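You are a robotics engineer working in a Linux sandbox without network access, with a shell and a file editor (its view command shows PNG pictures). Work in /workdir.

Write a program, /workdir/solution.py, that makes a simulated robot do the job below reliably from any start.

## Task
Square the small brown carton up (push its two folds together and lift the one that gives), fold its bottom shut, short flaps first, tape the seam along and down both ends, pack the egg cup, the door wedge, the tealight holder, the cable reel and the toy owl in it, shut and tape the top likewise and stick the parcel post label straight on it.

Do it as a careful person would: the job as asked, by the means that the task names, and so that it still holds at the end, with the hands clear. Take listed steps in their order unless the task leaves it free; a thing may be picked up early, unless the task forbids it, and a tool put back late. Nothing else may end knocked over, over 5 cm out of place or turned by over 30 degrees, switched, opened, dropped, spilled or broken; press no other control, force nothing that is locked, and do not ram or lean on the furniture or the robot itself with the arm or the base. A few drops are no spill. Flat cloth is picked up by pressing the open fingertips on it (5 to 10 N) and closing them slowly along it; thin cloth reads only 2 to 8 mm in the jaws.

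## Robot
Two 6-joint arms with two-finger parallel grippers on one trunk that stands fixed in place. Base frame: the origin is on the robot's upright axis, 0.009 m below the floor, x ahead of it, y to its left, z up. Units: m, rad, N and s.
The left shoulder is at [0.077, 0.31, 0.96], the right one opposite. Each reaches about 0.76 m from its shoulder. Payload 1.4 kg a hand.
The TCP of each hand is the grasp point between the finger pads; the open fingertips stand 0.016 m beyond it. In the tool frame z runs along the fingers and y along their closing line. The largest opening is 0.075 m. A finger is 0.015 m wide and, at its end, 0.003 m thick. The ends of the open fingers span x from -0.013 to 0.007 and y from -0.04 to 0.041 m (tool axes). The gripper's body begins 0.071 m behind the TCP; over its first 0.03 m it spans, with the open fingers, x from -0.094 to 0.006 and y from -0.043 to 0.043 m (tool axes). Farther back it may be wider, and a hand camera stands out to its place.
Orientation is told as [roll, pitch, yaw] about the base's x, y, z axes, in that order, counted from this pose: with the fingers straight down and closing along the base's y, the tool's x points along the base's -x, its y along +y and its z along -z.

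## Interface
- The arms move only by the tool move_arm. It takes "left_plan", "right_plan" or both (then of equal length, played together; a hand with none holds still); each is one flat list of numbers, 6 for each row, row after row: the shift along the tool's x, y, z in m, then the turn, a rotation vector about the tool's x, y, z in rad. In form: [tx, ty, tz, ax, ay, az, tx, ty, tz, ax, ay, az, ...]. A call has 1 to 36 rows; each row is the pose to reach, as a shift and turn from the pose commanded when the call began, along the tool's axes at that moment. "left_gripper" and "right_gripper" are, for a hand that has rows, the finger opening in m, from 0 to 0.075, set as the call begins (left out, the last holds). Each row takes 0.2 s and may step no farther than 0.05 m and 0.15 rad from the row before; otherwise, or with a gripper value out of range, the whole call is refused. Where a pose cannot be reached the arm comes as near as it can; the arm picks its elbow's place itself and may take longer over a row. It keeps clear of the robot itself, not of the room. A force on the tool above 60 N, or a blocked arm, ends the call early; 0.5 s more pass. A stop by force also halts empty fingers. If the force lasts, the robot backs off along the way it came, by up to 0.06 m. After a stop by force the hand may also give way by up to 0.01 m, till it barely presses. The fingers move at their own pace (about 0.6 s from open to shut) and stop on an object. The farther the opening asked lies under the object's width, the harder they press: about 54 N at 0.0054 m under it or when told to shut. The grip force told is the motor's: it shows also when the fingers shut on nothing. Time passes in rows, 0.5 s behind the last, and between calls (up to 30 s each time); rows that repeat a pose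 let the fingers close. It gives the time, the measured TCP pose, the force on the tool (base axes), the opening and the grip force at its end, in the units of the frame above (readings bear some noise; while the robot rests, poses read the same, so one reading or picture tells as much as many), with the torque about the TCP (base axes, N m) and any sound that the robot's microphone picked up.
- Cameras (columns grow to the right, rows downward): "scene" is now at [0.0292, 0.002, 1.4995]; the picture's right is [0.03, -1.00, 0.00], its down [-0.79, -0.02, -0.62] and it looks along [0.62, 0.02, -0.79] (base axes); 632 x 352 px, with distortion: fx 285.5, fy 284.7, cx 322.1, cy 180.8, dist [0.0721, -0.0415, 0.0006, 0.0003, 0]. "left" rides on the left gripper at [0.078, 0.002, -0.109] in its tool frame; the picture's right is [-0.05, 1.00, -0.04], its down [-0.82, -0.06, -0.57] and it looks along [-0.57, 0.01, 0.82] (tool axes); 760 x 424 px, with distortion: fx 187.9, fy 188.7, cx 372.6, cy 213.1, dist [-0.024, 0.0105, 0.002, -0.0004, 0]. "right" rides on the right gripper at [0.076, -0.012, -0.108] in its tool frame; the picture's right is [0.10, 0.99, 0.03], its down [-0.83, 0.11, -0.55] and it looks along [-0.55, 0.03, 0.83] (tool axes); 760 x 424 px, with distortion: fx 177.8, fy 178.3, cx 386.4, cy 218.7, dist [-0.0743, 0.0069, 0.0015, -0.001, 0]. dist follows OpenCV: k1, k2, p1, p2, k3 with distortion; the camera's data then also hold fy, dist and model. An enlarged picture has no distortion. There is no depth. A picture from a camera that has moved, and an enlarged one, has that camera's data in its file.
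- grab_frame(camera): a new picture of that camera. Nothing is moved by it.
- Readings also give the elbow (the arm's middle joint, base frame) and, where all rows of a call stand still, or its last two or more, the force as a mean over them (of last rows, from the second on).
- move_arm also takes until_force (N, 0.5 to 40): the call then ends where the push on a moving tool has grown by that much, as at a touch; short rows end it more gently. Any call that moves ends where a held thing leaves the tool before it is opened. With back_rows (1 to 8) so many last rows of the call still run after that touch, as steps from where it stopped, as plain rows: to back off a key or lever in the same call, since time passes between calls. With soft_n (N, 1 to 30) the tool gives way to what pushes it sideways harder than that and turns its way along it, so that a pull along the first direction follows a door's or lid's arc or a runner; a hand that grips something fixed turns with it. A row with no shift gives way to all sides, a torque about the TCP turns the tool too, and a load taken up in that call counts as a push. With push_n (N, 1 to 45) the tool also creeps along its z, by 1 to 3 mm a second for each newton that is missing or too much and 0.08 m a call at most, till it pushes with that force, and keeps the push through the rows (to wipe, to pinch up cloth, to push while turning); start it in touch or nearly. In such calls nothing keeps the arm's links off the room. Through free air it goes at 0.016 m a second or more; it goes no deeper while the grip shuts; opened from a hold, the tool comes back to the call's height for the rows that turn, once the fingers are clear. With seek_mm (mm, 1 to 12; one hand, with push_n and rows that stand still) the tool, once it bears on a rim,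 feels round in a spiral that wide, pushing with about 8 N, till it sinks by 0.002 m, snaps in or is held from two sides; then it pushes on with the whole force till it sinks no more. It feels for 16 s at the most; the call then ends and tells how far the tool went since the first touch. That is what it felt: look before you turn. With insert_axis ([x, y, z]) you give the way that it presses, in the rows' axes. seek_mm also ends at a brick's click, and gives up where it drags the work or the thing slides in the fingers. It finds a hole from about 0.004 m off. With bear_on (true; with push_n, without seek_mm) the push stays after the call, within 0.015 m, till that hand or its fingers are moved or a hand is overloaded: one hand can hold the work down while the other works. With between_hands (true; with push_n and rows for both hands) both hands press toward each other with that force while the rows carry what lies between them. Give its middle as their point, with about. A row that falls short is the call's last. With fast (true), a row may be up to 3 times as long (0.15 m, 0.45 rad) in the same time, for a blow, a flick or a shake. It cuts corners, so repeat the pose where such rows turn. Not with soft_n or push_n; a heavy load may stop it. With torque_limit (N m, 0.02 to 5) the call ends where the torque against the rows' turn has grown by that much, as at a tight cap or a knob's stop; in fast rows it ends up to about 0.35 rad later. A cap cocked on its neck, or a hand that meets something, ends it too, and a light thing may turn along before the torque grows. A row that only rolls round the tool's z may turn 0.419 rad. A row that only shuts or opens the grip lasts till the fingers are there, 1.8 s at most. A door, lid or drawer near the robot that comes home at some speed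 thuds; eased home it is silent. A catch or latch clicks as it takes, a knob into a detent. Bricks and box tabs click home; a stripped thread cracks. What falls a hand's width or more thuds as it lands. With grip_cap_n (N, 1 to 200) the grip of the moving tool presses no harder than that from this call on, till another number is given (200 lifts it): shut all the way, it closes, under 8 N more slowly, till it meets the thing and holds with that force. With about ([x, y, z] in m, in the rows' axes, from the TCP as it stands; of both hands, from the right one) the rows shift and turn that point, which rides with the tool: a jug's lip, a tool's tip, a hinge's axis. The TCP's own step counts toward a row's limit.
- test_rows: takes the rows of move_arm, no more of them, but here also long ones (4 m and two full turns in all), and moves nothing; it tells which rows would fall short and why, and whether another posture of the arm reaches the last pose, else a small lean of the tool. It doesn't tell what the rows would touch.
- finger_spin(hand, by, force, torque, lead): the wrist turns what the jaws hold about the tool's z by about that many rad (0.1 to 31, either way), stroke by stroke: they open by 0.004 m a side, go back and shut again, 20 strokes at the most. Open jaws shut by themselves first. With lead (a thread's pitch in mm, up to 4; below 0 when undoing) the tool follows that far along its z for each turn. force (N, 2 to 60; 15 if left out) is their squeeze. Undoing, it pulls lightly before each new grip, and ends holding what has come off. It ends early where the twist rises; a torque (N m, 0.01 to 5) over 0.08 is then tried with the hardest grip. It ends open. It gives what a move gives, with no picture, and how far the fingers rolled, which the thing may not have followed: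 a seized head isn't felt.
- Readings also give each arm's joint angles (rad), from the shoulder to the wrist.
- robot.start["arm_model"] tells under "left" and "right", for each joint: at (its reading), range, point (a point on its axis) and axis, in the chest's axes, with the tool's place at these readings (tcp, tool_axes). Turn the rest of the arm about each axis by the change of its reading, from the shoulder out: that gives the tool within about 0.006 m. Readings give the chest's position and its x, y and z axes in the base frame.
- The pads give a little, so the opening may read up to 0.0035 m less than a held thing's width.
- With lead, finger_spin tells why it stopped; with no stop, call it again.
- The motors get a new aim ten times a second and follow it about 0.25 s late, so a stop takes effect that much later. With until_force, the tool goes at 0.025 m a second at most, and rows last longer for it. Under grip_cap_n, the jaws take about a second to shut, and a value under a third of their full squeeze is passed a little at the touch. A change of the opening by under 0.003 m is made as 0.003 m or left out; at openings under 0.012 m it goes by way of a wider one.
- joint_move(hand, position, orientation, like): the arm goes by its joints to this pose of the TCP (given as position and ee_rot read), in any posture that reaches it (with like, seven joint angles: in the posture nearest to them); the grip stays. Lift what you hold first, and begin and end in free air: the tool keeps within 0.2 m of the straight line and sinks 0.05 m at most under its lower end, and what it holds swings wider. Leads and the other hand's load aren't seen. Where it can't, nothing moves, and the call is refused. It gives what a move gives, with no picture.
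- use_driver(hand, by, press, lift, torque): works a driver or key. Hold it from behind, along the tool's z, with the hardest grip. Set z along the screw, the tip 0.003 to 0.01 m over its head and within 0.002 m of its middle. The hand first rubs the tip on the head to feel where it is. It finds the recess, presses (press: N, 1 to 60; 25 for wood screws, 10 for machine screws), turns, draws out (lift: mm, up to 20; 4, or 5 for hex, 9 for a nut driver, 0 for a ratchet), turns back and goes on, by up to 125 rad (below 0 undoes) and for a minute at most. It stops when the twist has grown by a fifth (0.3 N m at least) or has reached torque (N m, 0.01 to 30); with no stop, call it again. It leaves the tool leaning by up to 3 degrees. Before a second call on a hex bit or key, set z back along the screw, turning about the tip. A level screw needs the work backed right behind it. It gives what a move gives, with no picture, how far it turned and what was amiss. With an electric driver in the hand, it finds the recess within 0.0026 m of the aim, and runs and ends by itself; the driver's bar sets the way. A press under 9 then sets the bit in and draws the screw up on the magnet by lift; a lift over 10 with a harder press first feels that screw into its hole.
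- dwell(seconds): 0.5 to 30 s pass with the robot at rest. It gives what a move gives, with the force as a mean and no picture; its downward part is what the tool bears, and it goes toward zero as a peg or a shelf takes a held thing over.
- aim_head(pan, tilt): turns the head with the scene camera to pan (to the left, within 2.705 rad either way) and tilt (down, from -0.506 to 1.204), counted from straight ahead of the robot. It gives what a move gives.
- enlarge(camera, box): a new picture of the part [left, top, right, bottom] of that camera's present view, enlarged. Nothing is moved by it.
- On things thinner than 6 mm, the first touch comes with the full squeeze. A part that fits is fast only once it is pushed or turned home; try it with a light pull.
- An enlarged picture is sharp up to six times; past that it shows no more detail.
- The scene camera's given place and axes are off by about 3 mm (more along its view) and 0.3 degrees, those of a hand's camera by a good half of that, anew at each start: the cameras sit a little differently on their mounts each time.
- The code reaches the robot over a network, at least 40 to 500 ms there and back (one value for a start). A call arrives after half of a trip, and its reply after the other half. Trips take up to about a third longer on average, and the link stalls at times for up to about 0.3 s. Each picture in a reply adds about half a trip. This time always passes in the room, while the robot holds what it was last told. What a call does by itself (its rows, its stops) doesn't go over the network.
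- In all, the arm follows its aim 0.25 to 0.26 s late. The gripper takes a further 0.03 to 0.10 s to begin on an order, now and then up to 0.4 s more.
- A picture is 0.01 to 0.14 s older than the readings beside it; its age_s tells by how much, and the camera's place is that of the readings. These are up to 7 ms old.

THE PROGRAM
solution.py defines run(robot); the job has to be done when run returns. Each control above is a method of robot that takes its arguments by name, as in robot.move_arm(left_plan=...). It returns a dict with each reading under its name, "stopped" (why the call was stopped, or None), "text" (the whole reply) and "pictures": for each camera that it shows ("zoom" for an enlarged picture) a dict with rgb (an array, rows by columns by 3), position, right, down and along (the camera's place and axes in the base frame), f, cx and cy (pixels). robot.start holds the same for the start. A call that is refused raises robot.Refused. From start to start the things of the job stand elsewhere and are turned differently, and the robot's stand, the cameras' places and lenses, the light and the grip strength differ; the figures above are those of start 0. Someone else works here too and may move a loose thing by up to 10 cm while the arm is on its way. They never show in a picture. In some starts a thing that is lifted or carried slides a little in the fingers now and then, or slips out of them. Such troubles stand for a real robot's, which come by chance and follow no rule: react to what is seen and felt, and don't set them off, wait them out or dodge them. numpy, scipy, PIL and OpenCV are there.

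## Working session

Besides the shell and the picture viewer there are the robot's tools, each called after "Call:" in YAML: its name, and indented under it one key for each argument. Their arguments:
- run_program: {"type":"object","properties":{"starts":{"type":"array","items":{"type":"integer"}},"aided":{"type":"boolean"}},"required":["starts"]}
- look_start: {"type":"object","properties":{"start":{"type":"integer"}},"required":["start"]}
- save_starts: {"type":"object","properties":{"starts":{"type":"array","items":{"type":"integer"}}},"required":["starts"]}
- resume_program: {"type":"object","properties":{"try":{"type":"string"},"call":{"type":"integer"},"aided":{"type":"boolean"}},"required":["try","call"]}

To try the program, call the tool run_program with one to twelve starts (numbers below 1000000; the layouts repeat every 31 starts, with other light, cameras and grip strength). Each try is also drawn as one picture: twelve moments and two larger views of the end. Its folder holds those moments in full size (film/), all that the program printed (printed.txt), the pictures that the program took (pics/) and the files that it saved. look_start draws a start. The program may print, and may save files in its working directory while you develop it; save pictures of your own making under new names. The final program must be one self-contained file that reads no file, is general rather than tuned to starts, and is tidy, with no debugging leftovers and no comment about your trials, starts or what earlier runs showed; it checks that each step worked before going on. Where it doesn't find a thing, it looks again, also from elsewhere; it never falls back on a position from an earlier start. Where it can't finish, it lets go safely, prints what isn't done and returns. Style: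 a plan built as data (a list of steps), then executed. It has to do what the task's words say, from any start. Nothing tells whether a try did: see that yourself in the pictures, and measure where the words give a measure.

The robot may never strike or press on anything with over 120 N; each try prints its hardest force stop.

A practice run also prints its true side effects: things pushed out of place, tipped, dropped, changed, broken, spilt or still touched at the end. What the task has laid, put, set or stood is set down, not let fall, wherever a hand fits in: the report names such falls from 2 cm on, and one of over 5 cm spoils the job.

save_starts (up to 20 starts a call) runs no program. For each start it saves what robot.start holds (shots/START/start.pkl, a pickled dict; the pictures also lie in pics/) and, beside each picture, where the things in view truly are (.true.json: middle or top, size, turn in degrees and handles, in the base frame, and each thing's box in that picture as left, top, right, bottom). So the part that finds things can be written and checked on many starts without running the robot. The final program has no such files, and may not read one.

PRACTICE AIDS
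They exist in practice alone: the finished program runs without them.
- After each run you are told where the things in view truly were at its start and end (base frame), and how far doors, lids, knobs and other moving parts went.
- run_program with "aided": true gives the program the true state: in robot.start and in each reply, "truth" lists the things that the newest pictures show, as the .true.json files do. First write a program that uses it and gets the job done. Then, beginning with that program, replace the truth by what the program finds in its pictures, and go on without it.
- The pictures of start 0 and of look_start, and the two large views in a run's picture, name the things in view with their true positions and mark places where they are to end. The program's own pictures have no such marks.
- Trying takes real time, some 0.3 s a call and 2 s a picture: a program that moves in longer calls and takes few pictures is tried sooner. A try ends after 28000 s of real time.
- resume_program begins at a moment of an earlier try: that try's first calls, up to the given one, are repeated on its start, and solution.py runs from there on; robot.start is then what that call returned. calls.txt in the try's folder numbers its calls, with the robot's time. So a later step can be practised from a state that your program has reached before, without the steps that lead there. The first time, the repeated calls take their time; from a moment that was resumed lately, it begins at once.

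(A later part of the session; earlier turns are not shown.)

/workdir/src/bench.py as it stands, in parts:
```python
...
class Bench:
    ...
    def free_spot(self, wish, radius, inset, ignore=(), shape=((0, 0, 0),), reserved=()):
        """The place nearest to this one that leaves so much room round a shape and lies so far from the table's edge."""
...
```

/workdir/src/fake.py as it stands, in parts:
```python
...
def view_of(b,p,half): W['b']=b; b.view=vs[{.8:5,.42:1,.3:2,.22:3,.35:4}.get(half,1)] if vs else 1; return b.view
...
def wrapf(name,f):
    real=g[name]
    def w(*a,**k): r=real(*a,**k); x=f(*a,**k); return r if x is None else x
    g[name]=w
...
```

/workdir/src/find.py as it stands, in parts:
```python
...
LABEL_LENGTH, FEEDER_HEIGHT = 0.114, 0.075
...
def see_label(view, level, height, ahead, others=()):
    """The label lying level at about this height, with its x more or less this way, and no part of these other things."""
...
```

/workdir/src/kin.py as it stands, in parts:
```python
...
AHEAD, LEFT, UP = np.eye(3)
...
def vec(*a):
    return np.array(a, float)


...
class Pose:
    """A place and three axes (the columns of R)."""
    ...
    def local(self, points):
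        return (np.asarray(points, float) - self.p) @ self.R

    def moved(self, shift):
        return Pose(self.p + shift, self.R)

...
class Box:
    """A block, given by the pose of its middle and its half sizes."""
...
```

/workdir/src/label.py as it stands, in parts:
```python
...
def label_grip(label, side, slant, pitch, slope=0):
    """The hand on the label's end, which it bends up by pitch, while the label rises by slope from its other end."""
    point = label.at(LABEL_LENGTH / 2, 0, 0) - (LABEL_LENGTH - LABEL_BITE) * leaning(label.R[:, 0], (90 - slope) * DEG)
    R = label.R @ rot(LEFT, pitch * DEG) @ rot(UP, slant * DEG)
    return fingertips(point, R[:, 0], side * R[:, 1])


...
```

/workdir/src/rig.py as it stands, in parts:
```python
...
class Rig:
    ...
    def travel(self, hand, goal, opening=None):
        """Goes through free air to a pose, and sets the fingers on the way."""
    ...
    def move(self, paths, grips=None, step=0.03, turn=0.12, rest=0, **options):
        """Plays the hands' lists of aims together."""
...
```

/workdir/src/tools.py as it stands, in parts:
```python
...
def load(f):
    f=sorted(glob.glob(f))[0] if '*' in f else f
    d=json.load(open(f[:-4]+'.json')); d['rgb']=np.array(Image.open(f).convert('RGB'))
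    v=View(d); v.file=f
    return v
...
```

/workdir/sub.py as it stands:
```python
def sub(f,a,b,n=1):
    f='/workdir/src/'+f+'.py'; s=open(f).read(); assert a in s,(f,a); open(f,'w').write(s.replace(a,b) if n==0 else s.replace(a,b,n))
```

```bash
cd /workdir && grep -n "free_spot\|obstacles\b" src/{square,fold,tape,pack,label,dev}.py | cut -c1-210; cat > tmp/e.py <<'E'
from sub import sub
sub('bench', """        return see_label(view or self.view_of(self.label.p, 0.22), self.level, self.level + FEEDER_HEIGHT, AHEAD, self.rig.obstacles['leaflet'])

    def find_label(self):
""", """        others = [box for name in ('leaflet', 'tray') for box in self.rig.obstacles.get(name, ())]
        return see_label(view or self.view_of(self.label.p, 0.22), self.level, self.level + FEEDER_HEIGHT, AHEAD, others)

    def find_label(self):
        \"\"\"Its end stands out from the feeder and would stick to a hand that brushed it, so it gets a wide berth.\"\"\"
""")
sub('bench', """FEEDER_HEIGHT / 2))]
        return self.label
""", """FEEDER_HEIGHT / 2))]
        self.rig.obstacles['label'] = [Box(self.label * Pose([-0.04, 0, -0.005]), (0.034, 0.055, 0.02))]
        return self.label
""")
sub('label', "[rig.obstacles['feeder']] * 3, ('feeder', 'arm'))", "[rig.obstacles['feeder']] * 3, ('feeder', 'label', 'arm'))")
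sub('label', "laying, 0.015, None, ('carton', 'arm'))", "laying, 0.015, None, ('carton', 'label', 'arm'))")
sub('label', "0.168, 0.095, ['carton'], reserved", "0.168, 0.095, ('carton', 'label'), reserved")
sub('label', """    bench.load[hand] = 'label'
""", """    bench.load[hand] = 'label'
    del rig.obstacles['label']
""")
E
PYTHONPATH=. python3 tmp/e.py; python3 - <<'E'
s=open('/workdir/src/fake.py').read()
s=s.replace("NEAR={}\n","""NEAR={}
def resurvey(b,h):
    if h=='left':
        b.find_label(); W['old']=(b.spot,b.packing_spot)
        b.spot = b.free_spot(vec(0.39, -0.19), 0.165, max(0.105, b.table.local((0.388, -0.22, 0))[0]), ('carton', 'tape gun'))
        b.packing_spot = b.free_spot(vec(0.37, b.spot[1] - 0.12), 0.15, 0.095, ('carton', 'tape gun'))
        if os.environ.get('SPOTS'): print(S,np.round(b.label.p[:2],3),*np.round(W['old'],3),'->',np.round(b.spot,3),np.round(b.packing_spot,3),' sim',flush=True); os._exit(0)
wrapf('calibrate',resurvey); g['PLAN'][1]=(g['PLAN'][1][0],g['calibrate'],'left')
""")
open('/workdir/src/fake.py','w').write(s)
E
./mk FAILS=18; export OMP_NUM_THREADS=1 OPENBLAS_NUM_THREADS=1; seq 0 30 | SPOTS=1 xargs -P2 -I{} sh -c 'python3 src/fake.py {} 2>&1 | tail -1' | sort -n
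```

```text
src/square.py:43:    now, boxes = left_fold(bench), [box for name in ('feeder', 'tray', 'leaflet') for box in bench.rig.obstacles[name]]
src/tape.py:26:                 [gun_boxes(gun)[1:] + rig.obstacles['table']] * 2, ('tape gun', 'table', 'arm')).reshape(-1, 9)
src/tape.py:33:    spot = bench.free_spot(vec(0.42, -0.52), 0.06, 0.13, ['tape gun'], gun.at(GUN_BALLS[::2, :3]) - middle)
src/tape.py:51:    best, cost = choose(rig, 'right', options, poses, 0.075, [gun_boxes(gun)[:2] + rig.obstacles['table']] * 2 + [()] * 3, ('tape gun', 'table', 'arm'))
src/tape.py:56:    rig.obstacles['tape gun'] = gun_boxes(bench.gun)
src/tape.py:125:    spot = bench.free_spot(bench.carton.pose.p, 0.16, 0.11, ['carton'], reserved=gun_boxes(bench.gun_home))
src/pack.py:49:    spot = bench.free_spot(bench.packing_spot + (0.01, 0.22), 0.07, 0.06, [name])
src/pack.py:57:                      [others + rig.obstacles['table'] + [bench.tray]] * 2, ('table', 'tray', 'arm', *ITEMS))
src/pack.py:135:    bench.rig.obstacles.pop(name, None)
src/label.py:33:                             [rig.obstacles['feeder']] * 3, ('feeder', 'arm'))
src/label.py:46:    spot = bench.free_spot(bench.spot, 0.168, 0.095, ['carton'], reserved=[front])
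0 [ 0.752 -0.109] [ 0.475 -0.19 ] [ 0.475 -0.31 ] -> [ 0.475 -0.19 ] [ 0.475 -0.31 ]  sim
1 [ 0.765 -0.166] [ 0.44  -0.215] [ 0.43  -0.335] -> [ 0.44  -0.215] [ 0.43  -0.335]  sim
2 [0.657 0.002] [ 0.39 -0.19] [ 0.37 -0.31] -> [ 0.39 -0.19] [ 0.37 -0.31]  sim
3 [0.615 0.112] [ 0.39 -0.19] [ 0.37 -0.31] -> [ 0.39 -0.19] [ 0.37 -0.31]  sim
4 [ 0.7   -0.037] [ 0.39 -0.19] [ 0.37 -0.31] -> [ 0.39 -0.19] [ 0.37 -0.31]  sim
5 [0.74  0.019] [ 0.46 -0.19] [ 0.46 -0.3 ] -> [ 0.46 -0.19] [ 0.46 -0.3 ]  sim
6 [ 0.658 -0.079] [ 0.39 -0.19] [ 0.37 -0.31] -> [ 0.39 -0.19] [ 0.37 -0.31]  sim
7 [ 0.628 -0.153] [ 0.39 -0.19] [ 0.37 -0.31] -> [ 0.39 -0.19] [ 0.37 -0.31]  sim
8 [ 0.665 -0.143] [ 0.37 -0.19] [ 0.37 -0.31] -> [ 0.395 -0.19 ] [ 0.37 -0.31]  sim
9 [ 0.626 -0.234] [ 0.39 -0.27] [ 0.37 -0.39] -> [ 0.39 -0.27] [ 0.37 -0.39]  sim
10 [ 0.67  -0.183] [ 0.39 -0.19] [ 0.37 -0.31] -> [ 0.39 -0.19] [ 0.37 -0.31]  sim
11 [0.714 0.032] [ 0.435 -0.19 ] [ 0.43  -0.295] -> [ 0.435 -0.19 ] [ 0.43  -0.295]  sim
12 [ 0.727 -0.101] [ 0.41 -0.19] [ 0.39 -0.31] -> [ 0.41 -0.19] [ 0.39 -0.31]  sim
13 [ 0.612 -0.   ] [ 0.37 -0.19] [ 0.37 -0.31] -> [ 0.39 -0.19] [ 0.37 -0.31]  sim
14 [ 0.72 -0.22] [ 0.39  -0.235] [ 0.37  -0.355] -> [ 0.39  -0.235] [ 0.37  -0.355]  sim
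15 [ 0.656 -0.18 ] [ 0.39  -0.195] [ 0.37  -0.315] -> [ 0.39  -0.195] [ 0.37  -0.315]  sim
16 [ 0.728 -0.082] [ 0.44  -0.185] [ 0.445 -0.305] -> [ 0.44  -0.185] [ 0.445 -0.305]  sim
17 [0.686 0.022] [ 0.385 -0.19 ] [ 0.375 -0.31 ] -> [ 0.39 -0.19] [ 0.375 -0.31 ]  sim
18 [ 0.632 -0.024] [ 0.37 -0.19] [ 0.37 -0.31] -> [ 0.39 -0.19] [ 0.37 -0.31]  sim
19 [ 0.753 -0.121] [ 0.465 -0.19 ] [ 0.455 -0.31 ] -> [ 0.465 -0.19 ] [ 0.455 -0.31 ]  sim
20 [ 0.635 -0.018] [ 0.37 -0.19] [ 0.37 -0.31] -> [ 0.39 -0.19] [ 0.37 -0.31]  sim
21 [0.701 0.039] [ 0.375 -0.19 ] [ 0.37 -0.31] -> [ 0.39 -0.19] [ 0.37 -0.31]  sim
22 [ 0.626 -0.027] [ 0.39 -0.19] [ 0.37 -0.31] -> [ 0.39 -0.19] [ 0.37 -0.31]  sim
23 [ 0.759 -0.109] [ 0.41 -0.19] [ 0.385 -0.315] -> [ 0.41 -0.19] [ 0.385 -0.315]  sim
24 [ 0.668 -0.139] [ 0.395 -0.19 ] [ 0.37 -0.31] -> [ 0.395 -0.19 ] [ 0.37 -0.31]  sim
25 [ 0.751 -0.079] [ 0.455 -0.195] [ 0.445 -0.315] -> [ 0.455 -0.195] [ 0.445 -0.315]  sim
26 [ 0.728 -0.193] [ 0.44 -0.19] [ 0.42 -0.31] -> [ 0.44 -0.19] [ 0.42 -0.31]  sim
27 [ 0.652 -0.014] [ 0.385 -0.19 ] [ 0.39 -0.31] -> [ 0.39 -0.19] [ 0.39 -0.31]  sim
28 [ 0.649 -0.046] [ 0.37 -0.19] [ 0.37 -0.31] -> [ 0.39 -0.19] [ 0.37 -0.31]  sim
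29 [ 0.641 -0.205] [ 0.39  -0.225] [ 0.37  -0.345] -> [ 0.39  -0.225] [ 0.37  -0.345]  sim
30 [0.694 0.046] [ 0.415 -0.18 ] [ 0.415 -0.3  ] -> [ 0.42 -0.19] [ 0.415 -0.31 ]  sim
```

```bash
cd /workdir && cat > tmp/e.py <<'E'
from sub import sub
sub('label', """    rig.travel(hand, label_grip(label, *grip).moved(0.03 * (UP - label.R[:, 0])), 0.036)
""", """    hover = label_grip(label, *grip).moved(0.03 * (UP - label.R[:, 0]))
    rig.travel(hand, hover.moved(0.035 * UP), 0.036)
    rig.move({hand: hover}, step=0.02, rest=1)
""")
E
PYTHONPATH=. python3 tmp/e.py; ./mk FAILS=18 && rm -f tmp/near*.txt && time CL=3 LIM=14 timeout 575 ./dry 13 2 3 6 7 8 9 10 15 18 20 22 27 28 29 24; cat tmp/near*.txt
```

```text
13
2
3
6
7
8
9
10
15
18
20
22
27
28
29
24
10 label [ 0.67  -0.183] spot [ 0.39 -0.19] near {}
13 label [ 0.612 -0.   ] spot [ 0.39 -0.19] near {10: 28, 21: 32}
15 label [ 0.656 -0.18 ] spot [ 0.39  -0.195] near {}
18 label [ 0.632 -0.024] spot [ 0.39 -0.19] near {10: 30, 21: 31}
2 label [0.657 0.002] spot [ 0.39 -0.19] near {}
20 label [ 0.635 -0.018] spot [ 0.39 -0.19] near {10: 27, 21: 25}
22 label [ 0.626 -0.027] spot [ 0.39 -0.19] near {}
24 label [ 0.668 -0.139] spot [ 0.395 -0.19 ] near {}
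27 label [ 0.652 -0.014] spot [ 0.39 -0.19] near {}
28 label [ 0.649 -0.046] spot [ 0.39 -0.19] near {21: 33}
29 label [ 0.641 -0.205] spot [ 0.39  -0.225] near {}
3 label [0.615 0.112] spot [ 0.39 -0.19] near {21: 34}
6 label [ 0.658 -0.079] spot [ 0.39 -0.19] near {}
7 label [ 0.628 -0.153] spot [ 0.39 -0.19] near {}
8 label [ 0.665 -0.143] spot [ 0.395 -0.19 ] near {}
9 label [ 0.626 -0.234] spot [ 0.39 -0.27] near {}
real	7m30.645s
user	13m57.177s
sys	0m45.723s
```

```bash
cd /workdir && ./mk FAILS=18 && rm -f tmp/near*.txt && time CL=3 LIM=14 timeout 560 ./dry 0 1 4 5 11 12 14 16 17 19 21 23 25 26 30; cat tmp/near*.txt | grep -v "{}"
```

```text
0 sim 2284 s, cpu 47 s 
  gun_place r [0.48, -0.58, -98.0] 6.55 [0.9 0.9 0.3 1.1] 
  gun_place r [0.5, -0.54, -98.0] 3.39 [0.4 0.4 0.2 0.8]
1
4
5
11
12
14
16 sim 2251 s, cpu 49 s 
  gun_place r [0.48, -0.58, -98.0] 4.91 [0.9 0.9 0.3 0.9]
17
19
21
23 sim 2196 s, cpu 48 s 
  label plan ((3.94), 'right', (1, 0), 12, (32, 180, -1, 0))
25
26
30
17 label [0.686 0.022] spot [ 0.39 -0.19] near {4: 22, 21: 24}
real	6m33.311s
user	11m31.910s
sys	0m38.129s
```

```bash
cd /workdir && grep -h "label plan" tmp/fake23/log.txt | cut -c1-120; grep -h "label plan" runs/0[67]*_start{23,1015,1046,1077}/log.txt 2>/dev/null | cut -c1-120 | tail -4; ./mk final && python3 tmp/unused.py | grep -v "unused local"; cp solution.py old/final_077.py; diff old/final_076.py solution.py; grep -n "log(\|DEV\|open(\|truth" solution.py | head
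```

```text
label plan (np.float64(3.946959837326531), 'right', (1, 0), 12, (32, 180, -1, 0))
label plan (np.float64(3.946959837326531), 'right', (1, 0), 12, (32, 180, -1, 0))
label plan (np.float64(4.04934925280881), 'right', (1, 0), 12, (32, 180, -1, 0))
label plan (np.float64(3.98411361458723), 'right', (1, 0), 12, (32, 180, -1, 0))
label plan (np.float64(4.308946633854834), 'right', (1, 0), 12, (42, 180, -1, 0))
label plan (np.float64(4.475856486436008), 'right', (1, 0), 12, (42, 180, -1, 0))
unused top ['run']
stored attrs never read set()
longest [147, 148, 148, 149, 149, 151, 151, 151, 152, 153, 155, 157] 27
1406c1406,1407
<         return see_label(view or self.view_of(self.label.p, 0.22), self.level, self.level + FEEDER_HEIGHT, AHEAD, self.rig.obstacles['leaflet'])
---
>         others = [box for name in ('leaflet', 'tray') for box in self.rig.obstacles.get(name, ())]
>         return see_label(view or self.view_of(self.label.p, 0.22), self.level, self.level + FEEDER_HEIGHT, AHEAD, others)
1408a1410
>         """Its end stands out from the feeder and would stick to a hand that brushed it, so it gets a wide berth."""
1411a1414
>         self.rig.obstacles['label'] = [Box(self.label * Pose([-0.04, 0, -0.005]), (0.034, 0.055, 0.02))]
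2435c2438
<                              [rig.obstacles['feeder']] * 3, ('feeder', 'arm'))
---
>                              [rig.obstacles['feeder']] * 3, ('feeder', 'label', 'arm'))
2439c2442
<         lay, second = choose(rig, hand, options, laying, 0.015, None, ('carton', 'arm'))
---
>         lay, second = choose(rig, hand, options, laying, 0.015, None, ('carton', 'label', 'arm'))
2447c2450
<     spot = bench.free_spot(bench.spot, 0.168, 0.095, ['carton'], reserved=[front])
---
>     spot = bench.free_spot(bench.spot, 0.168, 0.095, ('carton', 'label'), reserved=[front])
2457c2460,2462
<     rig.travel(hand, label_grip(label, *grip).moved(0.03 * (UP - label.R[:, 0])), 0.036)
---
>     hover = label_grip(label, *grip).moved(0.03 * (UP - label.R[:, 0]))
>     rig.travel(hand, hover.moved(0.035 * UP), 0.036)
>     rig.move({hand: hover}, step=0.02, rest=1)
2467a2473
>     del rig.obstacles['label']
54:def rlog(R):
132:        return Pose(self.p + share * (other.p - self.p), rotv(share * rlog(other.R @ self.R.T)) @ self.R)
135:        return float(norm(rlog(other.R @ self.R.T)))
489:                arguments[h + '_plan'] = [float(v) for s in steps for v in (*s.p, *rlog(s.R))]
```

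Call:
run_program:
  starts: [1116,1118,1119,1123,1125,1129,1132,1133,1134,1136,1139,1145]
  aided: false

```text
start 1116: the program ran to its end; ended at 2474 s after 834 calls; force stops 0; side effects: none; picture: runs/077_start1116/film.png
truly, at the start (base frame, m): small brown carton middle [0.521, -0.143, 0.751], turned -82.0 degrees; egg cup middle [0.568, 0.104, 0.775], turned 25.0 degrees; small brown carton inside top [0.477, -0.149, 0.827], turned -82.0 degrees; door wedge middle [0.442, 0.177, 0.767], turned 55.0 degrees; tealight holder middle [0.473, 0.108, 0.767], turned -14.0 degrees; cable reel middle [0.508, 0.167, 0.765], turned -167.0 degrees; toy owl middle [0.519, 0.07, 0.772], turned 157.0 degrees; parcel post label middle [0.753, -0.106, 0.824], turned -77.0 degrees; small brown carton front bottom flap middle [0.433, -0.155, 0.751], turned to 0.0 degrees (shut 90.0, open 0.0); small brown carton left bottom flap middle [0.432, -0.12, 0.757], turned to 0.0 degrees (shut 90.0, open 0.0); small brown carton back bottom flap middle [0.453, -0.303, 0.76], turned to 0.0 degrees (shut 90.0, open 0.0); small brown carton left wall middle [0.516, -0.108, 0.757], turned to 2.0 degrees (shut 90.0, open 0.0); small brown carton back wall middle [0.541, -0.291, 0.76], turned to 178.0 degrees (shut 90.0, open 0.0); small brown carton left top flap middle [0.601, -0.097, 0.757], turned to 0.0 degrees (shut 90.0, open 0.0); small brown carton front top flap middle [0.609, -0.131, 0.751], turned to 0.0 degrees (shut 90.0, open 0.0); small brown carton back top flap middle [0.629, -0.279, 0.76], turned to 0.0 degrees (shut 90.0, open 0.0)
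truly, at the end (base frame, m): small brown carton middle [0.553, -0.169, 0.801], turned -85.0 degrees; small brown carton inside top [0.477, -0.175, 0.757], turned -85.0 degrees; toy owl middle [0.446, -0.224, 0.775], turned -27.0 degrees; parcel post label middle [0.442, -0.171, 0.854], turned 5.0 degrees
truly, parts that move: small brown carton front bottom flap turns from 90 (shut) to 0 (open) degrees: 0 at the start, -1.1 to 90.3 on the way, 90 at the end; small brown carton left bottom flap turns from 90 (shut) to 0 (open) degrees: 0 at the start, -0.4 to 143.4 on the way, 89.7 at the end; small brown carton back bottom flap turns from 90 (shut) to 0 (open) degrees: 0 at the start, -18.4 to 90.3 on the way, 90 at the end; small brown carton left wall turns from 90 (shut) to 0 (open) degrees: 2 at the start, 2 to 135 on the way, 90.1 at the end; small brown carton back wall turns from 90 (shut) to 0 (open) degrees: 178 at the start, 45 to 178 on the way, 89.9 at the end; small brown carton left top flap turns from 90 (shut) to 0 (open) degrees: 0 at the start, -1.5 to 138.7 on the way, 90 at the end; small brown carton front top flap turns from 90 (shut) to 0 (open) degrees: 0 at the start, 0 to 90.3 on the way, 90.2 at the end; small brown carton back top flap turns from 90 (shut) to 0 (open) degrees: 0 at the start, -16.3 to 90.3 on the way, 90.3 at the end
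The parcel is packed, taped and labelled.

start 1118: the program ran to its end; ended at 2739 s after 817 calls; force stops 0; side effects: none; picture: runs/077_start1118/film.png
truly, at the start (base frame, m): small brown carton middle [0.43, -0.085, 0.739], turned -68.0 degrees; egg cup middle [0.382, 0.135, 0.763], turned -155.0 degrees; small brown carton inside top [0.388, -0.102, 0.815], turned -68.0 degrees; door wedge middle [0.436, 0.265, 0.758], turned -69.0 degrees; tealight holder middle [0.434, 0.175, 0.757], turned -117.0 degrees; cable reel middle [0.381, 0.214, 0.753], turned -17.0 degrees; toy owl middle [0.312, 0.195, 0.761], turned -76.0 degrees; parcel post label middle [0.653, -0.005, 0.812], turned -61.0 degrees; small brown carton left bottom flap middle [0.338, -0.084, 0.745], turned to 0.0 degrees (shut 90.0, open 0.0); small brown carton front bottom flap middle [0.347, -0.118, 0.739], turned to 0.0 degrees (shut 90.0, open 0.0); small brown carton left wall middle [0.416, -0.052, 0.745], turned to 2.0 degrees (shut 90.0, open 0.0); small brown carton back bottom flap middle [0.404, -0.257, 0.748], turned to 0.0 degrees (shut 90.0, open 0.0); small brown carton back wall middle [0.486, -0.223, 0.748], turned to 178.0 degrees (shut 90.0, open 0.0); small brown carton left top flap middle [0.495, -0.02, 0.745], turned to 0.0 degrees (shut 90.0, open 0.0); small brown carton front top flap middle [0.512, -0.051, 0.739], turned to 0.0 degrees (shut 90.0, open 0.0); small brown carton back top flap middle [0.569, -0.19, 0.748], turned to 0.0 degrees (shut 90.0, open 0.0)
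truly, at the end (base frame, m): small brown carton middle [0.481, -0.187, 0.789], turned -93.0 degrees; small brown carton inside top [0.405, -0.183, 0.745], turned -93.0 degrees; toy owl middle [0.367, -0.227, 0.764], turned -147.0 degrees; parcel post label middle [0.37, -0.176, 0.842], turned -3.0 degrees; small brown carton right wall middle [0.399, -0.294, 0.789], turned to 90.0 degrees (shut 90.0, open 0.0); small brown carton right top flap middle [0.401, -0.256, 0.836], turned to 90.0 degrees (shut 90.0, open 0.0); small brown carton back top flap middle [0.366, -0.18, 0.84], turned to 90.3 degrees (shut 90.0, open 0.0)
truly, parts that move: small brown carton left bottom flap turns from 90 (shut) to 0 (open) degrees: 0 at the start, -0.9 to 162.5 on the way, 89.7 at the end; small brown carton front bottom flap turns from 90 (shut) to 0 (open) degrees: 0 at the start, -1.5 to 90.5 on the way, 90 at the end; small brown carton left wall turns from 90 (shut) to 0 (open) degrees: 2 at the start, 2 to 135 on the way, 90 at the end; small brown carton back bottom flap turns from 90 (shut) to 0 (open) degrees: 0 at the start, -16.8 to 90.7 on the way, 90 at the end; small brown carton back wall turns from 90 (shut) to 0 (open) degrees: 178 at the start, 45 to 178 on the way, 90 at the end; small brown carton left top flap turns from 90 (shut) to 0 (open) degrees: 0 at the start, 0 to 137.1 on the way, 90 at the end; small brown carton front top flap turns from 90 (shut) to 0 (open) degrees: 0 at the start, 0 to 90.3 on the way, 90.1 at the end; small brown carton back top flap turns from 90 (shut) to 0 (open) degrees: 0 at the start, -20.3 to 90.4 on the way, 90.3 at the end
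pack the toy owl: the toy owl has been moved
The parcel is packed, taped and labelled.

start 1119: the program ran to its end; ended at 2487 s after 816 calls; force stops 0; side effects: none; picture: runs/077_start1119/film.png
truly, at the start (base frame, m): small brown carton middle [0.396, -0.068, 0.746], turned -95.0 degrees; egg cup middle [0.378, 0.333, 0.771], turned 122.0 degrees; small brown carton inside top [0.352, -0.065, 0.823], turned -95.0 degrees; door wedge middle [0.343, 0.177, 0.764], turned 136.0 degrees; tealight holder middle [0.402, 0.225, 0.765], turned -14.0 degrees; cable reel middle [0.331, 0.258, 0.762], turned -177.0 degrees; toy owl middle [0.461, 0.284, 0.767], turned 38.0 degrees; parcel post label middle [0.613, 0.117, 0.82], turned -82.0 degrees; small brown carton left bottom flap middle [0.315, -0.026, 0.753], turned to 0.0 degrees (shut 90.0, open 0.0); small brown carton front bottom flap middle [0.308, -0.061, 0.746], turned to 0.0 degrees (shut 90.0, open 0.0); order tray middle [0.384, 0.242, 0.752], turned -39.0 degrees; small brown carton left wall middle [0.399, -0.033, 0.753], turned to 2.0 degrees (shut 90.0, open 0.0); small brown carton back bottom flap middle [0.295, -0.21, 0.756], turned to 0.0 degrees (shut 90.0, open 0.0); small brown carton back wall middle [0.383, -0.218, 0.756], turned to 178.0 degrees (shut 90.0, open 0.0); small brown carton left top flap middle [0.484, -0.041, 0.753], turned to 0.0 degrees (shut 90.0, open 0.0); small brown carton front top flap middle [0.485, -0.076, 0.746], turned to 0.0 degrees (shut 90.0, open 0.0)
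truly, at the end (base frame, m): small brown carton middle [0.477, -0.191, 0.797], turned -91.0 degrees; toy owl middle [0.362, -0.233, 0.771], turned -108.0 degrees; parcel post label middle [0.366, -0.185, 0.85], turned -1.0 degrees; small brown carton right wall middle [0.399, -0.301, 0.797], turned to 90.1 degrees (shut 90.0, open 0.0); small brown carton right top flap middle [0.399, -0.263, 0.844], turned to 90.0 degrees (shut 90.0, open 0.0); small brown carton back wall middle [0.323, -0.189, 0.797], turned to 89.9 degrees (shut 90.0, open 0.0); small brown carton back top flap middle [0.361, -0.189, 0.848], turned to 90.3 degrees (shut 90.0, open 0.0)
truly, parts that move: small brown carton left bottom flap turns from 90 (shut) to 0 (open) degrees: 0 at the start, -0.3 to 155.6 on the way, 89.7 at the end; small brown carton front bottom flap turns from 90 (shut) to 0 (open) degrees: 0 at the start, -1.6 to 90.5 on the way, 90 at the end; small brown carton left wall turns from 90 (shut) to 0 (open) degrees: 2 at the start, 2 to 135 on the way, 90.1 at the end; small brown carton back bottom flap turns from 90 (shut) to 0 (open) degrees: 0 at the start, -17.7 to 90.6 on the way, 90 at the end; small brown carton back wall turns from 90 (shut) to 0 (open) degrees: 178 at the start, 45 to 178 on the way, 89.9 at the end; small brown carton left top flap turns from 90 (shut) to 0 (open) degrees: 0 at the start, -1.4 to 139.4 on the way, 90 at the end; small brown carton front top flap turns from 90 (shut) to 0 (open) degrees: 0 at the start, -0.4 to 90.3 on the way, 90.2 at the end; small brown carton back top flap turns from 90 (shut) to 0 (open) degrees: 0 at the start, -21.8 to 90.4 on the way, 90.3 at the end
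The parcel is packed, taped and labelled.

start 1123: the program ran to its end; ended at 2803 s after 1027 calls; force stops 0; side effects: none; picture: runs/077_start1123/film.png
truly, at the start (base frame, m): egg cup middle [0.413, 0.156, 0.764], turned 114.0 degrees; small brown carton inside top [0.374, -0.167, 0.818], turned -119.0 degrees; door wedge middle [0.425, 0.228, 0.759], turned -5.0 degrees; tealight holder middle [0.503, 0.107, 0.758], turned 173.0 degrees; cable reel middle [0.49, 0.177, 0.755], turned -173.0 degrees; toy owl middle [0.45, 0.077, 0.764], turned 8.0 degrees; parcel post label middle [0.629, -0.154, 0.814], turned -96.0 degrees; small brown carton left bottom flap middle [0.356, -0.117, 0.747], turned to 0.0 degrees (shut 90.0, open 0.0); small brown carton front bottom flap middle [0.335, -0.145, 0.741], turned to 0.0 degrees (shut 90.0, open 0.0); small brown carton left wall middle [0.43, -0.158, 0.747], turned to 2.0 degrees (shut 90.0, open 0.0); small brown carton back bottom flap middle [0.262, -0.276, 0.75], turned to 0.0 degrees (shut 90.0, open 0.0); order tray middle [0.464, 0.152, 0.747], turned -170.0 degrees; small brown carton back wall middle [0.339, -0.319, 0.75], turned to 178.0 degrees (shut 90.0, open 0.0); small brown carton left top flap middle [0.504, -0.2, 0.747], turned to 0.0 degrees (shut 90.0, open 0.0); small brown carton front top flap middle [0.49, -0.232, 0.741], turned to 0.0 degrees (shut 90.0, open 0.0); small brown carton back top flap middle [0.417, -0.363, 0.75], turned to 0.0 degrees (shut 90.0, open 0.0)
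truly, at the end (base frame, m): small brown carton middle [0.418, -0.223, 0.792], turned -85.0 degrees; parcel post label middle [0.309, -0.228, 0.844], turned -173.0 degrees; small brown carton right top flap middle [0.349, -0.303, 0.838], turned to 89.9 degrees (shut 90.0, open 0.0); small brown carton right wall middle [0.352, -0.341, 0.792], turned to 90.4 degrees (shut 90.0, open 0.0); small brown carton back top flap middle [0.303, -0.233, 0.842], turned to 90.2 degrees (shut 90.0, open 0.0); small brown carton back wall middle [0.265, -0.236, 0.792], turned to 89.6 degrees (shut 90.0, open 0.0); small brown carton front top flap middle [0.38, -0.227, 0.842], turned to 90.1 degrees (shut 90.0, open 0.0)
truly, parts that move: small brown carton left bottom flap turns from 90 (shut) to 0 (open) degrees: 0 at the start, -0.9 to 149.6 on the way, 89.7 at the end; small brown carton front bottom flap turns from 90 (shut) to 0 (open) degrees: 0 at the start, -1.5 to 90.4 on the way, 90 at the end; small brown carton left wall turns from 90 (shut) to 0 (open) degrees: 2 at the start, 2 to 135 on the way, 90.4 at the end; small brown carton back bottom flap turns from 90 (shut) to 0 (open) degrees: 0 at the start, -17.5 to 90.5 on the way, 90 at the end; small brown carton back wall turns from 90 (shut) to 0 (open) degrees: 178 at the start, 45 to 178 on the way, 89.6 at the end; small brown carton left top flap turns from 90 (shut) to 0 (open) degrees: 0 at the start, -1.1 to 137.8 on the way, 89.9 at the end; small brown carton front top flap turns from 90 (shut) to 0 (open) degrees: 0 at the start, -0.9 to 90.3 on the way, 90.1 at the end; small brown carton back top flap turns from 90 (shut) to 0 (open) degrees: 0 at the start, -15.2 to 90.4 on the way, 90.2 at the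 end
lay the tape gun aside: the move was stopped: stopped in row 7 (right hand): the held thing left the tool; the commanded pose is now the measured one
tape the bottom seam from one end: the move was stopped: stopped in row 6 (right hand): the held thing left the tool; the commanded pose is now the measured one
pack the door wedge: the move was stopped: stopped in row 6 (right hand): the held thing left the tool; the commanded pose is now the measured one
pack the door wedge: the door wedge has been moved
stick the label on: the label has been moved
stick the label on: the label has been moved
stick the label on: the label has been moved
stick the label on: the label has been moved
stick the label on: the label has been moved
stick the label on: the label has been moved
stick the label on: the label has been moved
stick the label on: the move was stopped: out of reach
The parcel is packed, taped and labelled.

start 1125: the program ran to its end; ended at 1737 s after 582 calls; force stops 0; side effects: order egg cup was dropped, not set down; picture: runs/077_start1125/film.png
truly, at the start (base frame, m): small brown carton middle [0.377, -0.269, 0.735], turned -77.0 degrees; egg cup middle [0.506, 0.015, 0.759], turned 179.0 degrees; small brown carton inside top [0.333, -0.279, 0.812], turned -77.0 degrees; door wedge middle [0.578, -0.016, 0.754], turned 75.0 degrees; tealight holder middle [0.408, -0.077, 0.753], turned -83.0 degrees; cable reel middle [0.503, -0.077, 0.75], turned -20.0 degrees; toy owl middle [0.398, -0.005, 0.756], turned 76.0 degrees; parcel post label middle [0.628, -0.236, 0.809], turned -86.0 degrees; small brown carton left wall middle [0.369, -0.235, 0.742], turned to 2.0 degrees (shut 90.0, open 0.0); small brown carton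 left bottom flap middle [0.286, -0.254, 0.742], turned to 0.0 degrees (shut 90.0, open 0.0); small brown carton front bottom flap middle [0.29, -0.289, 0.735], turned to 0.0 degrees (shut 90.0, open 0.0); small brown carton back wall middle [0.41, -0.416, 0.744], turned to 178.0 degrees (shut 90.0, open 0.0); small brown carton back bottom flap middle [0.323, -0.435, 0.744], turned to 0.0 degrees (shut 90.0, open 0.0); small brown carton left top flap middle [0.452, -0.217, 0.742], turned to 0.0 degrees (shut 90.0, open 0.0); small brown carton front top flap middle [0.464, -0.25, 0.735], turned to 0.0 degrees (shut 90.0, open 0.0); small brown carton back top flap middle [0.496, -0.396, 0.744], turned to 0.0 degrees (shut 90.0, open 0.0)
truly, at the end (base frame, m): small brown carton middle [0.308, -0.391, 0.786], turned 89.0 degrees; door wedge middle [0.578, -0.016, 0.754], turned 75.0 degrees; tealight holder middle [0.408, -0.077, 0.753], turned -83.0 degrees; cable reel middle [0.502, -0.047, 0.75], turned -22.0 degrees; toy owl middle [0.398, -0.005, 0.756], turned 76.0 degrees; parcel post label middle [0.628, -0.236, 0.809], turned -86.0 degrees; small brown carton front top flap middle [0.309, -0.391, 0.875], turned to 1.2 degrees (shut 90.0, open 0.0); small brown carton left top flap middle [0.383, -0.504, 0.871], turned to -0.0 degrees (shut 90.0, open 0.0); small brown carton left wall middle [0.383, -0.504, 0.786], turned to 90.2 degrees (shut 90.0, open 0.0); small brown carton front bottom flap middle [0.346, -0.392, 0.735], turned to 90.3 degrees (shut 90.0, open 0.0); small brown carton left bottom flap middle [0.384, -0.466, 0.739], turned to 90.0 degrees (shut 90.0, open 0.0); small brown carton right top flap middle [0.386, -0.281, 0.871], turned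 to 0.0 degrees (shut 90.0, open 0.0); small brown carton back top flap middle [0.462, -0.394, 0.875], turned to -0.8 degrees (shut 90.0, open 0.0); blue tape gun middle [0.318, -0.773, 0.762], turned -130.0 degrees; small brown carton right wall middle [0.386, -0.281, 0.786], turned to 90.2 degrees (shut 90.0, open 0.0); small brown carton right bottom flap middle [0.385, -0.319, 0.739], turned to 90.0 degrees (shut 90.0, open 0.0)
truly, parts that move: small brown carton left wall turns from 90 (shut) to 0 (open) degrees: 2 at the start, 2 to 135 on the way, 90.2 at the end; small brown carton left bottom flap turns from 90 (shut) to 0 (open) degrees: 0 at the start, -1.3 to 144.2 on the way, 90 at the end; small brown carton front bottom flap turns from 90 (shut) to 0 (open) degrees: 0 at the start, -0.8 to 90.3 on the way, 90.3 at the end; small brown carton back wall turns from 90 (shut) to 0 (open) degrees: 178 at the start, 45 to 178 on the way, 89.8 at the end; small brown carton back bottom flap turns from 90 (shut) to 0 (open) degrees: 0 at the start, -9.8 to 90.4 on the way, 90.3 at the end; small brown carton left top flap turns from 90 (shut) to 0 (open) degrees: 0 at the start, 0 to 0 on the way, -0 at the end; small brown carton front top flap turns from 90 (shut) to 0 (open) degrees: 0 at the start, 0 to 1.6 on the way, 1.2 at the end; small brown carton back top flap turns from 90 (shut) to 0 (open) degrees: 0 at the start, -11.3 to 0.8 on the way, -0.8 at the end
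pack the egg cup: the egg cup is not to be seen
pack the egg cup: the egg cup is not to be seen
pack the egg cup: the egg cup is not to be seen
pack the egg cup: the egg cup is not to be seen
pack the egg cup: the egg cup is not to be seen
pack the egg cup: the egg cup is not to be seen
pack the egg cup: the egg cup is not to be seen
pack the egg cup: the egg cup is not to be seen
pack the egg cup: the egg cup is not to be seen
pack the egg cup: the egg cup is not to be seen
Not done: pack the egg cup; pack the door wedge; pack the tealight holder; pack the cable reel; pack the toy owl; fold the short top flaps; fold the long top flaps; tape the top seam from one end; turn the carton end for end; tape the top seam from the other end; stick the label on; put the tape gun back.

start 1129: the program ran to its end; ended at 2549 s after 796 calls; force stops 0; side effects: none; picture: runs/077_start1129/film.png
truly, at the start (base frame, m): small brown carton middle [0.377, -0.102, 0.737], turned -86.0 degrees; egg cup middle [0.586, 0.361, 0.762], turned 87.0 degrees; small brown carton inside top [0.332, -0.105, 0.814], turned -86.0 degrees; door wedge middle [0.439, 0.267, 0.755], turned 123.0 degrees; tealight holder middle [0.505, 0.32, 0.756], turned -143.0 degrees; cable reel middle [0.549, 0.245, 0.752], turned -110.0 degrees; toy owl middle [0.602, 0.27, 0.759], turned -86.0 degrees; parcel post label middle [0.614, -0.002, 0.811], turned -97.0 degrees; small brown carton left bottom flap middle [0.29, -0.073, 0.744], turned to 0.0 degrees (shut 90.0, open 0.0); small brown carton front bottom flap middle [0.288, -0.108, 0.737], turned to 0.0 degrees (shut 90.0, open 0.0); small brown carton left wall middle [0.374, -0.067, 0.744], turned to 2.0 degrees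 (shut 90.0, open 0.0); small brown carton left top flap middle [0.459, -0.06, 0.744], turned to 0.0 degrees (shut 90.0, open 0.0); small brown carton back bottom flap middle [0.3, -0.258, 0.746], turned to 0.0 degrees (shut 90.0, open 0.0); small brown carton front top flap middle [0.466, -0.095, 0.737], turned to 0.0 degrees (shut 90.0, open 0.0); small brown carton back wall middle [0.388, -0.251, 0.746], turned to 178.0 degrees (shut 90.0, open 0.0); small brown carton back top flap middle [0.477, -0.244, 0.746], turned to 0.0 degrees (shut 90.0, open 0.0)
truly, at the end (base frame, m): small brown carton middle [0.455, -0.186, 0.788], turned -84.0 degrees; parcel post label middle [0.345, -0.203, 0.841], turned -175.0 degrees; small brown carton right top flap middle [0.386, -0.267, 0.835], turned to 90.0 degrees (shut 90.0, open 0.0); small brown carton right wall middle [0.39, -0.305, 0.788], turned to 90.2 degrees (shut 90.0, open 0.0); small brown carton back wall middle [0.302, -0.2, 0.788], turned to 89.8 degrees (shut 90.0, open 0.0); small brown carton back top flap middle [0.34, -0.197, 0.838], turned to 90.3 degrees (shut 90.0, open 0.0)
truly, parts that move: small brown carton left bottom flap turns from 90 (shut) to 0 (open) degrees: 0 at the start, 0 to 159.8 on the way, 89.7 at the end; small brown carton front bottom flap turns from 90 (shut) to 0 (open) degrees: 0 at the start, -1.9 to 90.5 on the way, 90 at the end; small brown carton left wall turns from 90 (shut) to 0 (open) degrees: 2 at the start, 2 to 135 on the way, 90.2 at the end; small brown carton left top flap turns from 90 (shut) to 0 (open) degrees: 0 at the start, -1.5 to 138.4 on the way, 90 at the end; small brown carton back bottom flap turns from 90 (shut) to 0 (open) degrees: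 0 at the start, -17.6 to 90.7 on the way, 90 at the end; small brown carton front top flap turns from 90 (shut) to 0 (open) degrees: 0 at the start, -0.8 to 90.3 on the way, 90.2 at the end; small brown carton back wall turns from 90 (shut) to 0 (open) degrees: 178 at the start, 45 to 178 on the way, 89.8 at the end; small brown carton back top flap turns from 90 (shut) to 0 (open) degrees: 0 at the start, -20.4 to 90.4 on the way, 90.3 at the end
The parcel is packed, taped and labelled.

start 1132: the program ran to its end; ended at 2410 s after 820 calls; force stops 0; side effects: none; picture: runs/077_start1132/film.png
truly, at the start (base frame, m): small brown carton middle [0.506, -0.226, 0.746], turned -79.0 degrees; egg cup middle [0.499, 0.053, 0.768], turned -144.0 degrees; small brown carton inside top [0.462, -0.234, 0.823], turned -79.0 degrees; door wedge middle [0.644, 0.119, 0.765], turned -103.0 degrees; tealight holder middle [0.566, 0.048, 0.764], turned -59.0 degrees; cable reel middle [0.587, 0.128, 0.762], turned 107.0 degrees; toy owl middle [0.51, 0.131, 0.767], turned 95.0 degrees; parcel post label middle [0.722, -0.084, 0.819], turned -74.0 degrees; small brown carton left bottom flap middle [0.416, -0.207, 0.752], turned to 0.0 degrees (shut 90.0, open 0.0); small brown carton front bottom flap middle [0.419, -0.243, 0.746], turned to 0.0 degrees (shut 90.0, open 0.0); small brown carton left wall middle [0.5, -0.192, 0.752], turned to 2.0 degrees (shut 90.0, open 0.0); small brown carton left top flap middle [0.583, -0.176, 0.752], turned to 0.0 degrees (shut 90.0, open 0.0); small brown carton back bottom flap middle [0.447, -0.39, 0.755], turned to 0.0 degrees (shut 90.0, open 0.0); small brown carton front top flap middle [0.594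, -0.21, 0.746], turned to 0.0 degrees (shut 90.0, open 0.0); small brown carton back wall middle [0.534, -0.374, 0.755], turned to 178.0 degrees (shut 90.0, open 0.0); order tray middle [0.572, 0.099, 0.752], turned 88.0 degrees
truly, at the end (base frame, m): small brown carton middle [0.518, -0.167, 0.797], turned -89.0 degrees; small brown carton inside top [0.441, -0.169, 0.752], turned -89.0 degrees; toy owl middle [0.409, -0.215, 0.77], turned 54.0 degrees; parcel post label middle [0.411, -0.167, 0.849], turned 4.0 degrees
truly, parts that move: small brown carton left bottom flap turns from 90 (shut) to 0 (open) degrees: 0 at the start, -0.2 to 162.3 on the way, 89.7 at the end; small brown carton front bottom flap turns from 90 (shut) to 0 (open) degrees: 0 at the start, -1.1 to 90.7 on the way, 90 at the end; small brown carton left wall turns from 90 (shut) to 0 (open) degrees: 2 at the start, 2 to 135 on the way, 89.7 at the end; small brown carton left top flap turns from 90 (shut) to 0 (open) degrees: 0 at the start, -0.8 to 138 on the way, 90 at the end; small brown carton back bottom flap turns from 90 (shut) to 0 (open) degrees: 0 at the start, -16.7 to 90.5 on the way, 90 at the end; small brown carton front top flap turns from 90 (shut) to 0 (open) degrees: 0 at the start, 0 to 90.3 on the way, 89.9 at the end; small brown carton back wall turns from 90 (shut) to 0 (open) degrees: 178 at the start, 45 to 178 on the way, 90.3 at the end; small brown carton back top flap turns from 90 (shut) to 0 (open) degrees: 0 at the start, -16.8 to 90.4 on the way, 90.3 at the end
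The parcel is packed, taped and labelled.

start 1133: the program ran to its end; ended at 2509 s after 824 calls; force stops 0; side effects: none; picture: runs/077_start1133/film.png
truly, at the start (base frame, m): egg cup middle [0.355, 0.149, 0.767], turned 144.0 degrees; small brown carton inside top [0.449, -0.091, 0.821], turned -124.0 degrees; door wedge middle [0.465, 0.239, 0.761], turned -4.0 degrees; tealight holder middle [0.445, 0.155, 0.763], turned 46.0 degrees; cable reel middle [0.384, 0.203, 0.758], turned 140.0 degrees; toy owl middle [0.398, 0.109, 0.767], turned 93.0 degrees; parcel post label middle [0.686, 0.024, 0.817], turned -115.0 degrees; small brown carton back bottom flap middle [0.328, -0.19, 0.753], turned to 0.0 degrees (shut 90.0, open 0.0); small brown carton front bottom flap middle [0.413, -0.066, 0.744], turned to 0.0 degrees (shut 90.0, open 0.0); small brown carton left bottom flap middle [0.436, -0.039, 0.75], turned to 0.0 degrees (shut 90.0, open 0.0); small brown carton back wall middle [0.402, -0.24, 0.753], turned to 178.0 degrees (shut 90.0, open 0.0); small brown carton left wall middle [0.506, -0.087, 0.75], turned to 2.0 degrees (shut 90.0, open 0.0); order tray middle [0.418, 0.184, 0.75], turned 150.0 degrees; small brown carton back top flap middle [0.475, -0.29, 0.753], turned to 0.0 degrees (shut 90.0, open 0.0); small brown carton left top flap middle [0.576, -0.135, 0.75], turned to 0.0 degrees (shut 90.0, open 0.0); label feeder middle [0.709, 0.013, 0.78], turned -115.0 degrees
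truly, at the end (base frame, m): small brown carton middle [0.484, -0.183, 0.794], turned -89.0 degrees; parcel post label middle [0.369, -0.194, 0.847], turned 180.0 degrees; small brown carton right wall middle [0.409, -0.296, 0.794], turned to 89.9 degrees (shut 90.0, open 0.0); small brown carton right top flap middle [0.408, -0.258, 0.841], turned to 90.0 degrees (shut 90.0, open 0.0); small brown carton back wall middle [0.33, -0.186, 0.794], turned to 90.1 degrees (shut 90.0, open 0.0)
truly, parts that move: small brown carton back bottom flap turns from 90 (shut) to 0 (open) degrees: 0 at the start, -17.7 to 90.9 on the way, 90 at the end; small brown carton front bottom flap turns from 90 (shut) to 0 (open) degrees: 0 at the start, -1.6 to 90.9 on the way, 90 at the end; small brown carton left bottom flap turns from 90 (shut) to 0 (open) degrees: 0 at the start, 0 to 159.5 on the way, 89.7 at the end; small brown carton back wall turns from 90 (shut) to 0 (open) degrees: 178 at the start, 45 to 178 on the way, 90.1 at the end; small brown carton left wall turns from 90 (shut) to 0 (open) degrees: 2 at the start, 2 to 135 on the way, 89.9 at the end; small brown carton back top flap turns from 90 (shut) to 0 (open) degrees: 0 at the start, -16.1 to 90.4 on the way, 90.3 at the end; small brown carton left top flap turns from 90 (shut) to 0 (open) degrees: 0 at the start, -1.5 to 138.4 on the way, 90 at the end; small brown carton front top flap turns from 90 (shut) to 0 (open) degrees: 0 at the start, -1 to 90.4 on the way, 90.2 at the end
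calibrate the left hand: the left hand does not find the carton where the head saw it
The parcel is packed, taped and labelled.

start 1134: the program ran to its end; ended at 3123 s after 1000 calls; force stops 0; side effects: none; picture: runs/077_start1134/film.png
truly, at the start (base frame, m): small brown carton middle [0.388, -0.151, 0.743], turned -63.0 degrees; egg cup middle [0.429, 0.246, 0.766], turned 152.0 degrees; small brown carton inside top [0.348, -0.171, 0.82], turned -63.0 degrees; door wedge middle [0.377, 0.082, 0.761], turned 142.0 degrees; tealight holder middle [0.422, 0.178, 0.761], turned 115.0 degrees; cable reel middle [0.34, 0.152, 0.758], turned 127.0 degrees; toy owl middle [0.344, 0.244, 0.767], turned -53.0 degrees; parcel post label middle [0.637, -0.014, 0.817], turned -100.0 degrees; small brown carton left bottom flap middle [0.296, -0.158, 0.75], turned to 0.0 degrees (shut 90.0, open 0.0); small brown carton left wall middle [0.372, -0.12, 0.75], turned to 2.0 degrees (shut 90.0, open 0.0); order tray middle [0.378, 0.16, 0.749], turned -1.0 degrees; small brown carton front bottom flap middle [0.309, -0.191, 0.743], turned to 0.0 degrees (shut 90.0, open 0.0); small brown carton left top flap middle [0.448, -0.082, 0.75], turned to 0.0 degrees (shut 90.0, open 0.0); small brown carton front top flap middle [0.467, -0.111, 0.743], turned to 0.0 degrees (shut 90.0, open 0.0); small brown carton back bottom flap middle [0.376, -0.325, 0.752], turned to 0.0 degrees (shut 90.0, open 0.0); small brown carton back wall middle [0.455, -0.285, 0.752], turned to 178.0 degrees (shut 90.0, open 0.0)
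truly, at the end (base frame, m): small brown carton middle [0.465, -0.165, 0.868], turned 118.0 degrees; egg cup middle [0.429, 0.246, 0.766], turned 152.0 degrees; small brown carton inside top [0.397, -0.201, 0.913], turned 118.0 degrees; door wedge middle [0.377, 0.082, 0.761], turned 142.0 degrees; tealight holder middle [0.422, 0.178, 0.761], turned 115.0 degrees; cable reel middle [0.34, 0.152, 0.758], turned 127.0 degrees; toy owl middle [0.344, 0.244, 0.767], turned -53.0 degrees; parcel post label middle [0.637, -0.014, 0.817], turned -100.0 degrees; small brown carton back wall middle [0.33, -0.24, 0.868], turned to 88.8 degrees (shut 90.0, open 0.0); small brown carton back bottom flap middle [0.364, -0.222, 0.919], turned to 89.6 degrees (shut 90.0, open 0.0); blue tape gun middle [0.374, -0.71, 0.77], turned -113.0 degrees; small brown carton back top flap middle [0.33, -0.24, 0.779], turned to 0.2 degrees (shut 90.0, open 0.0); small brown carton left bottom flap middle [0.431, -0.269, 0.909], turned to 98.2 degrees (shut 90.0, open 0.0); small brown carton left wall middle [0.45, -0.302, 0.868], turned to 91.2 degrees (shut 90.0, open 0.0)
truly, parts that move: small brown carton left bottom flap turns from 90 (shut) to 0 (open) degrees: 0 at the start, -0.1 to 163.1 on the way, 98.2 at the end; small brown carton left wall turns from 90 (shut) to 0 (open) degrees: 2 at the start, 2 to 135 on the way, 91.2 at the end; small brown carton front bottom flap turns from 90 (shut) to 0 (open) degrees: 0 at the start, -2.5 to 90.5 on the way, 89.5 at the end; small brown carton left top flap turns from 90 (shut) to 0 (open) degrees: 0 at the start, 0 to 1 on the way, 0.8 at the end; small brown carton front top flap turns from 90 (shut) to 0 (open) degrees: 0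 at the start, -0.4 to 3.1 on the way, 0.3 at the end; small brown carton back bottom flap turns from 90 (shut) to 0 (open) degrees: 0 at the start, -16.9 to 90.7 on the way, 89.6 at the end; small brown carton back wall turns from 90 (shut) to 0 (open) degrees: 178 at the start, 45 to 178 on the way, 88.8 at the end; small brown carton back top flap turns from 90 (shut) to 0 (open) degrees: 0 at the start, -0.2 to 1.7 on the way, 0.2 at the end
turn the carton end for end: the carton does not turn
turn the carton end for end: the carton does not turn
turn the carton end for end: the carton does not turn
turn the carton end for end: the carton does not turn
turn the carton end for end: the carton does not turn
turn the carton end for end: the carton does not turn
turn the carton end for end: the carton does not turn
turn the carton end for end: the carton does not turn
turn the carton end for end: the carton does not turn
turn the carton end for end: the carton does not turn
Not done: turn the carton end for end; tape the bottom seam from the other end; turn the carton over; pack the egg cup; pack the door wedge; pack the tealight holder; pack the cable reel; pack the toy owl; fold the short top flaps; fold the long top flaps; tape the top seam from one end; turn the carton end for end; tape the top seam from the other end; stick the label on; put the tape gun back.

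start 1136: the program ran to its end; ended at 2564 s after 846 calls; force stops 0; side effects: none; picture: runs/077_start1136/film.png
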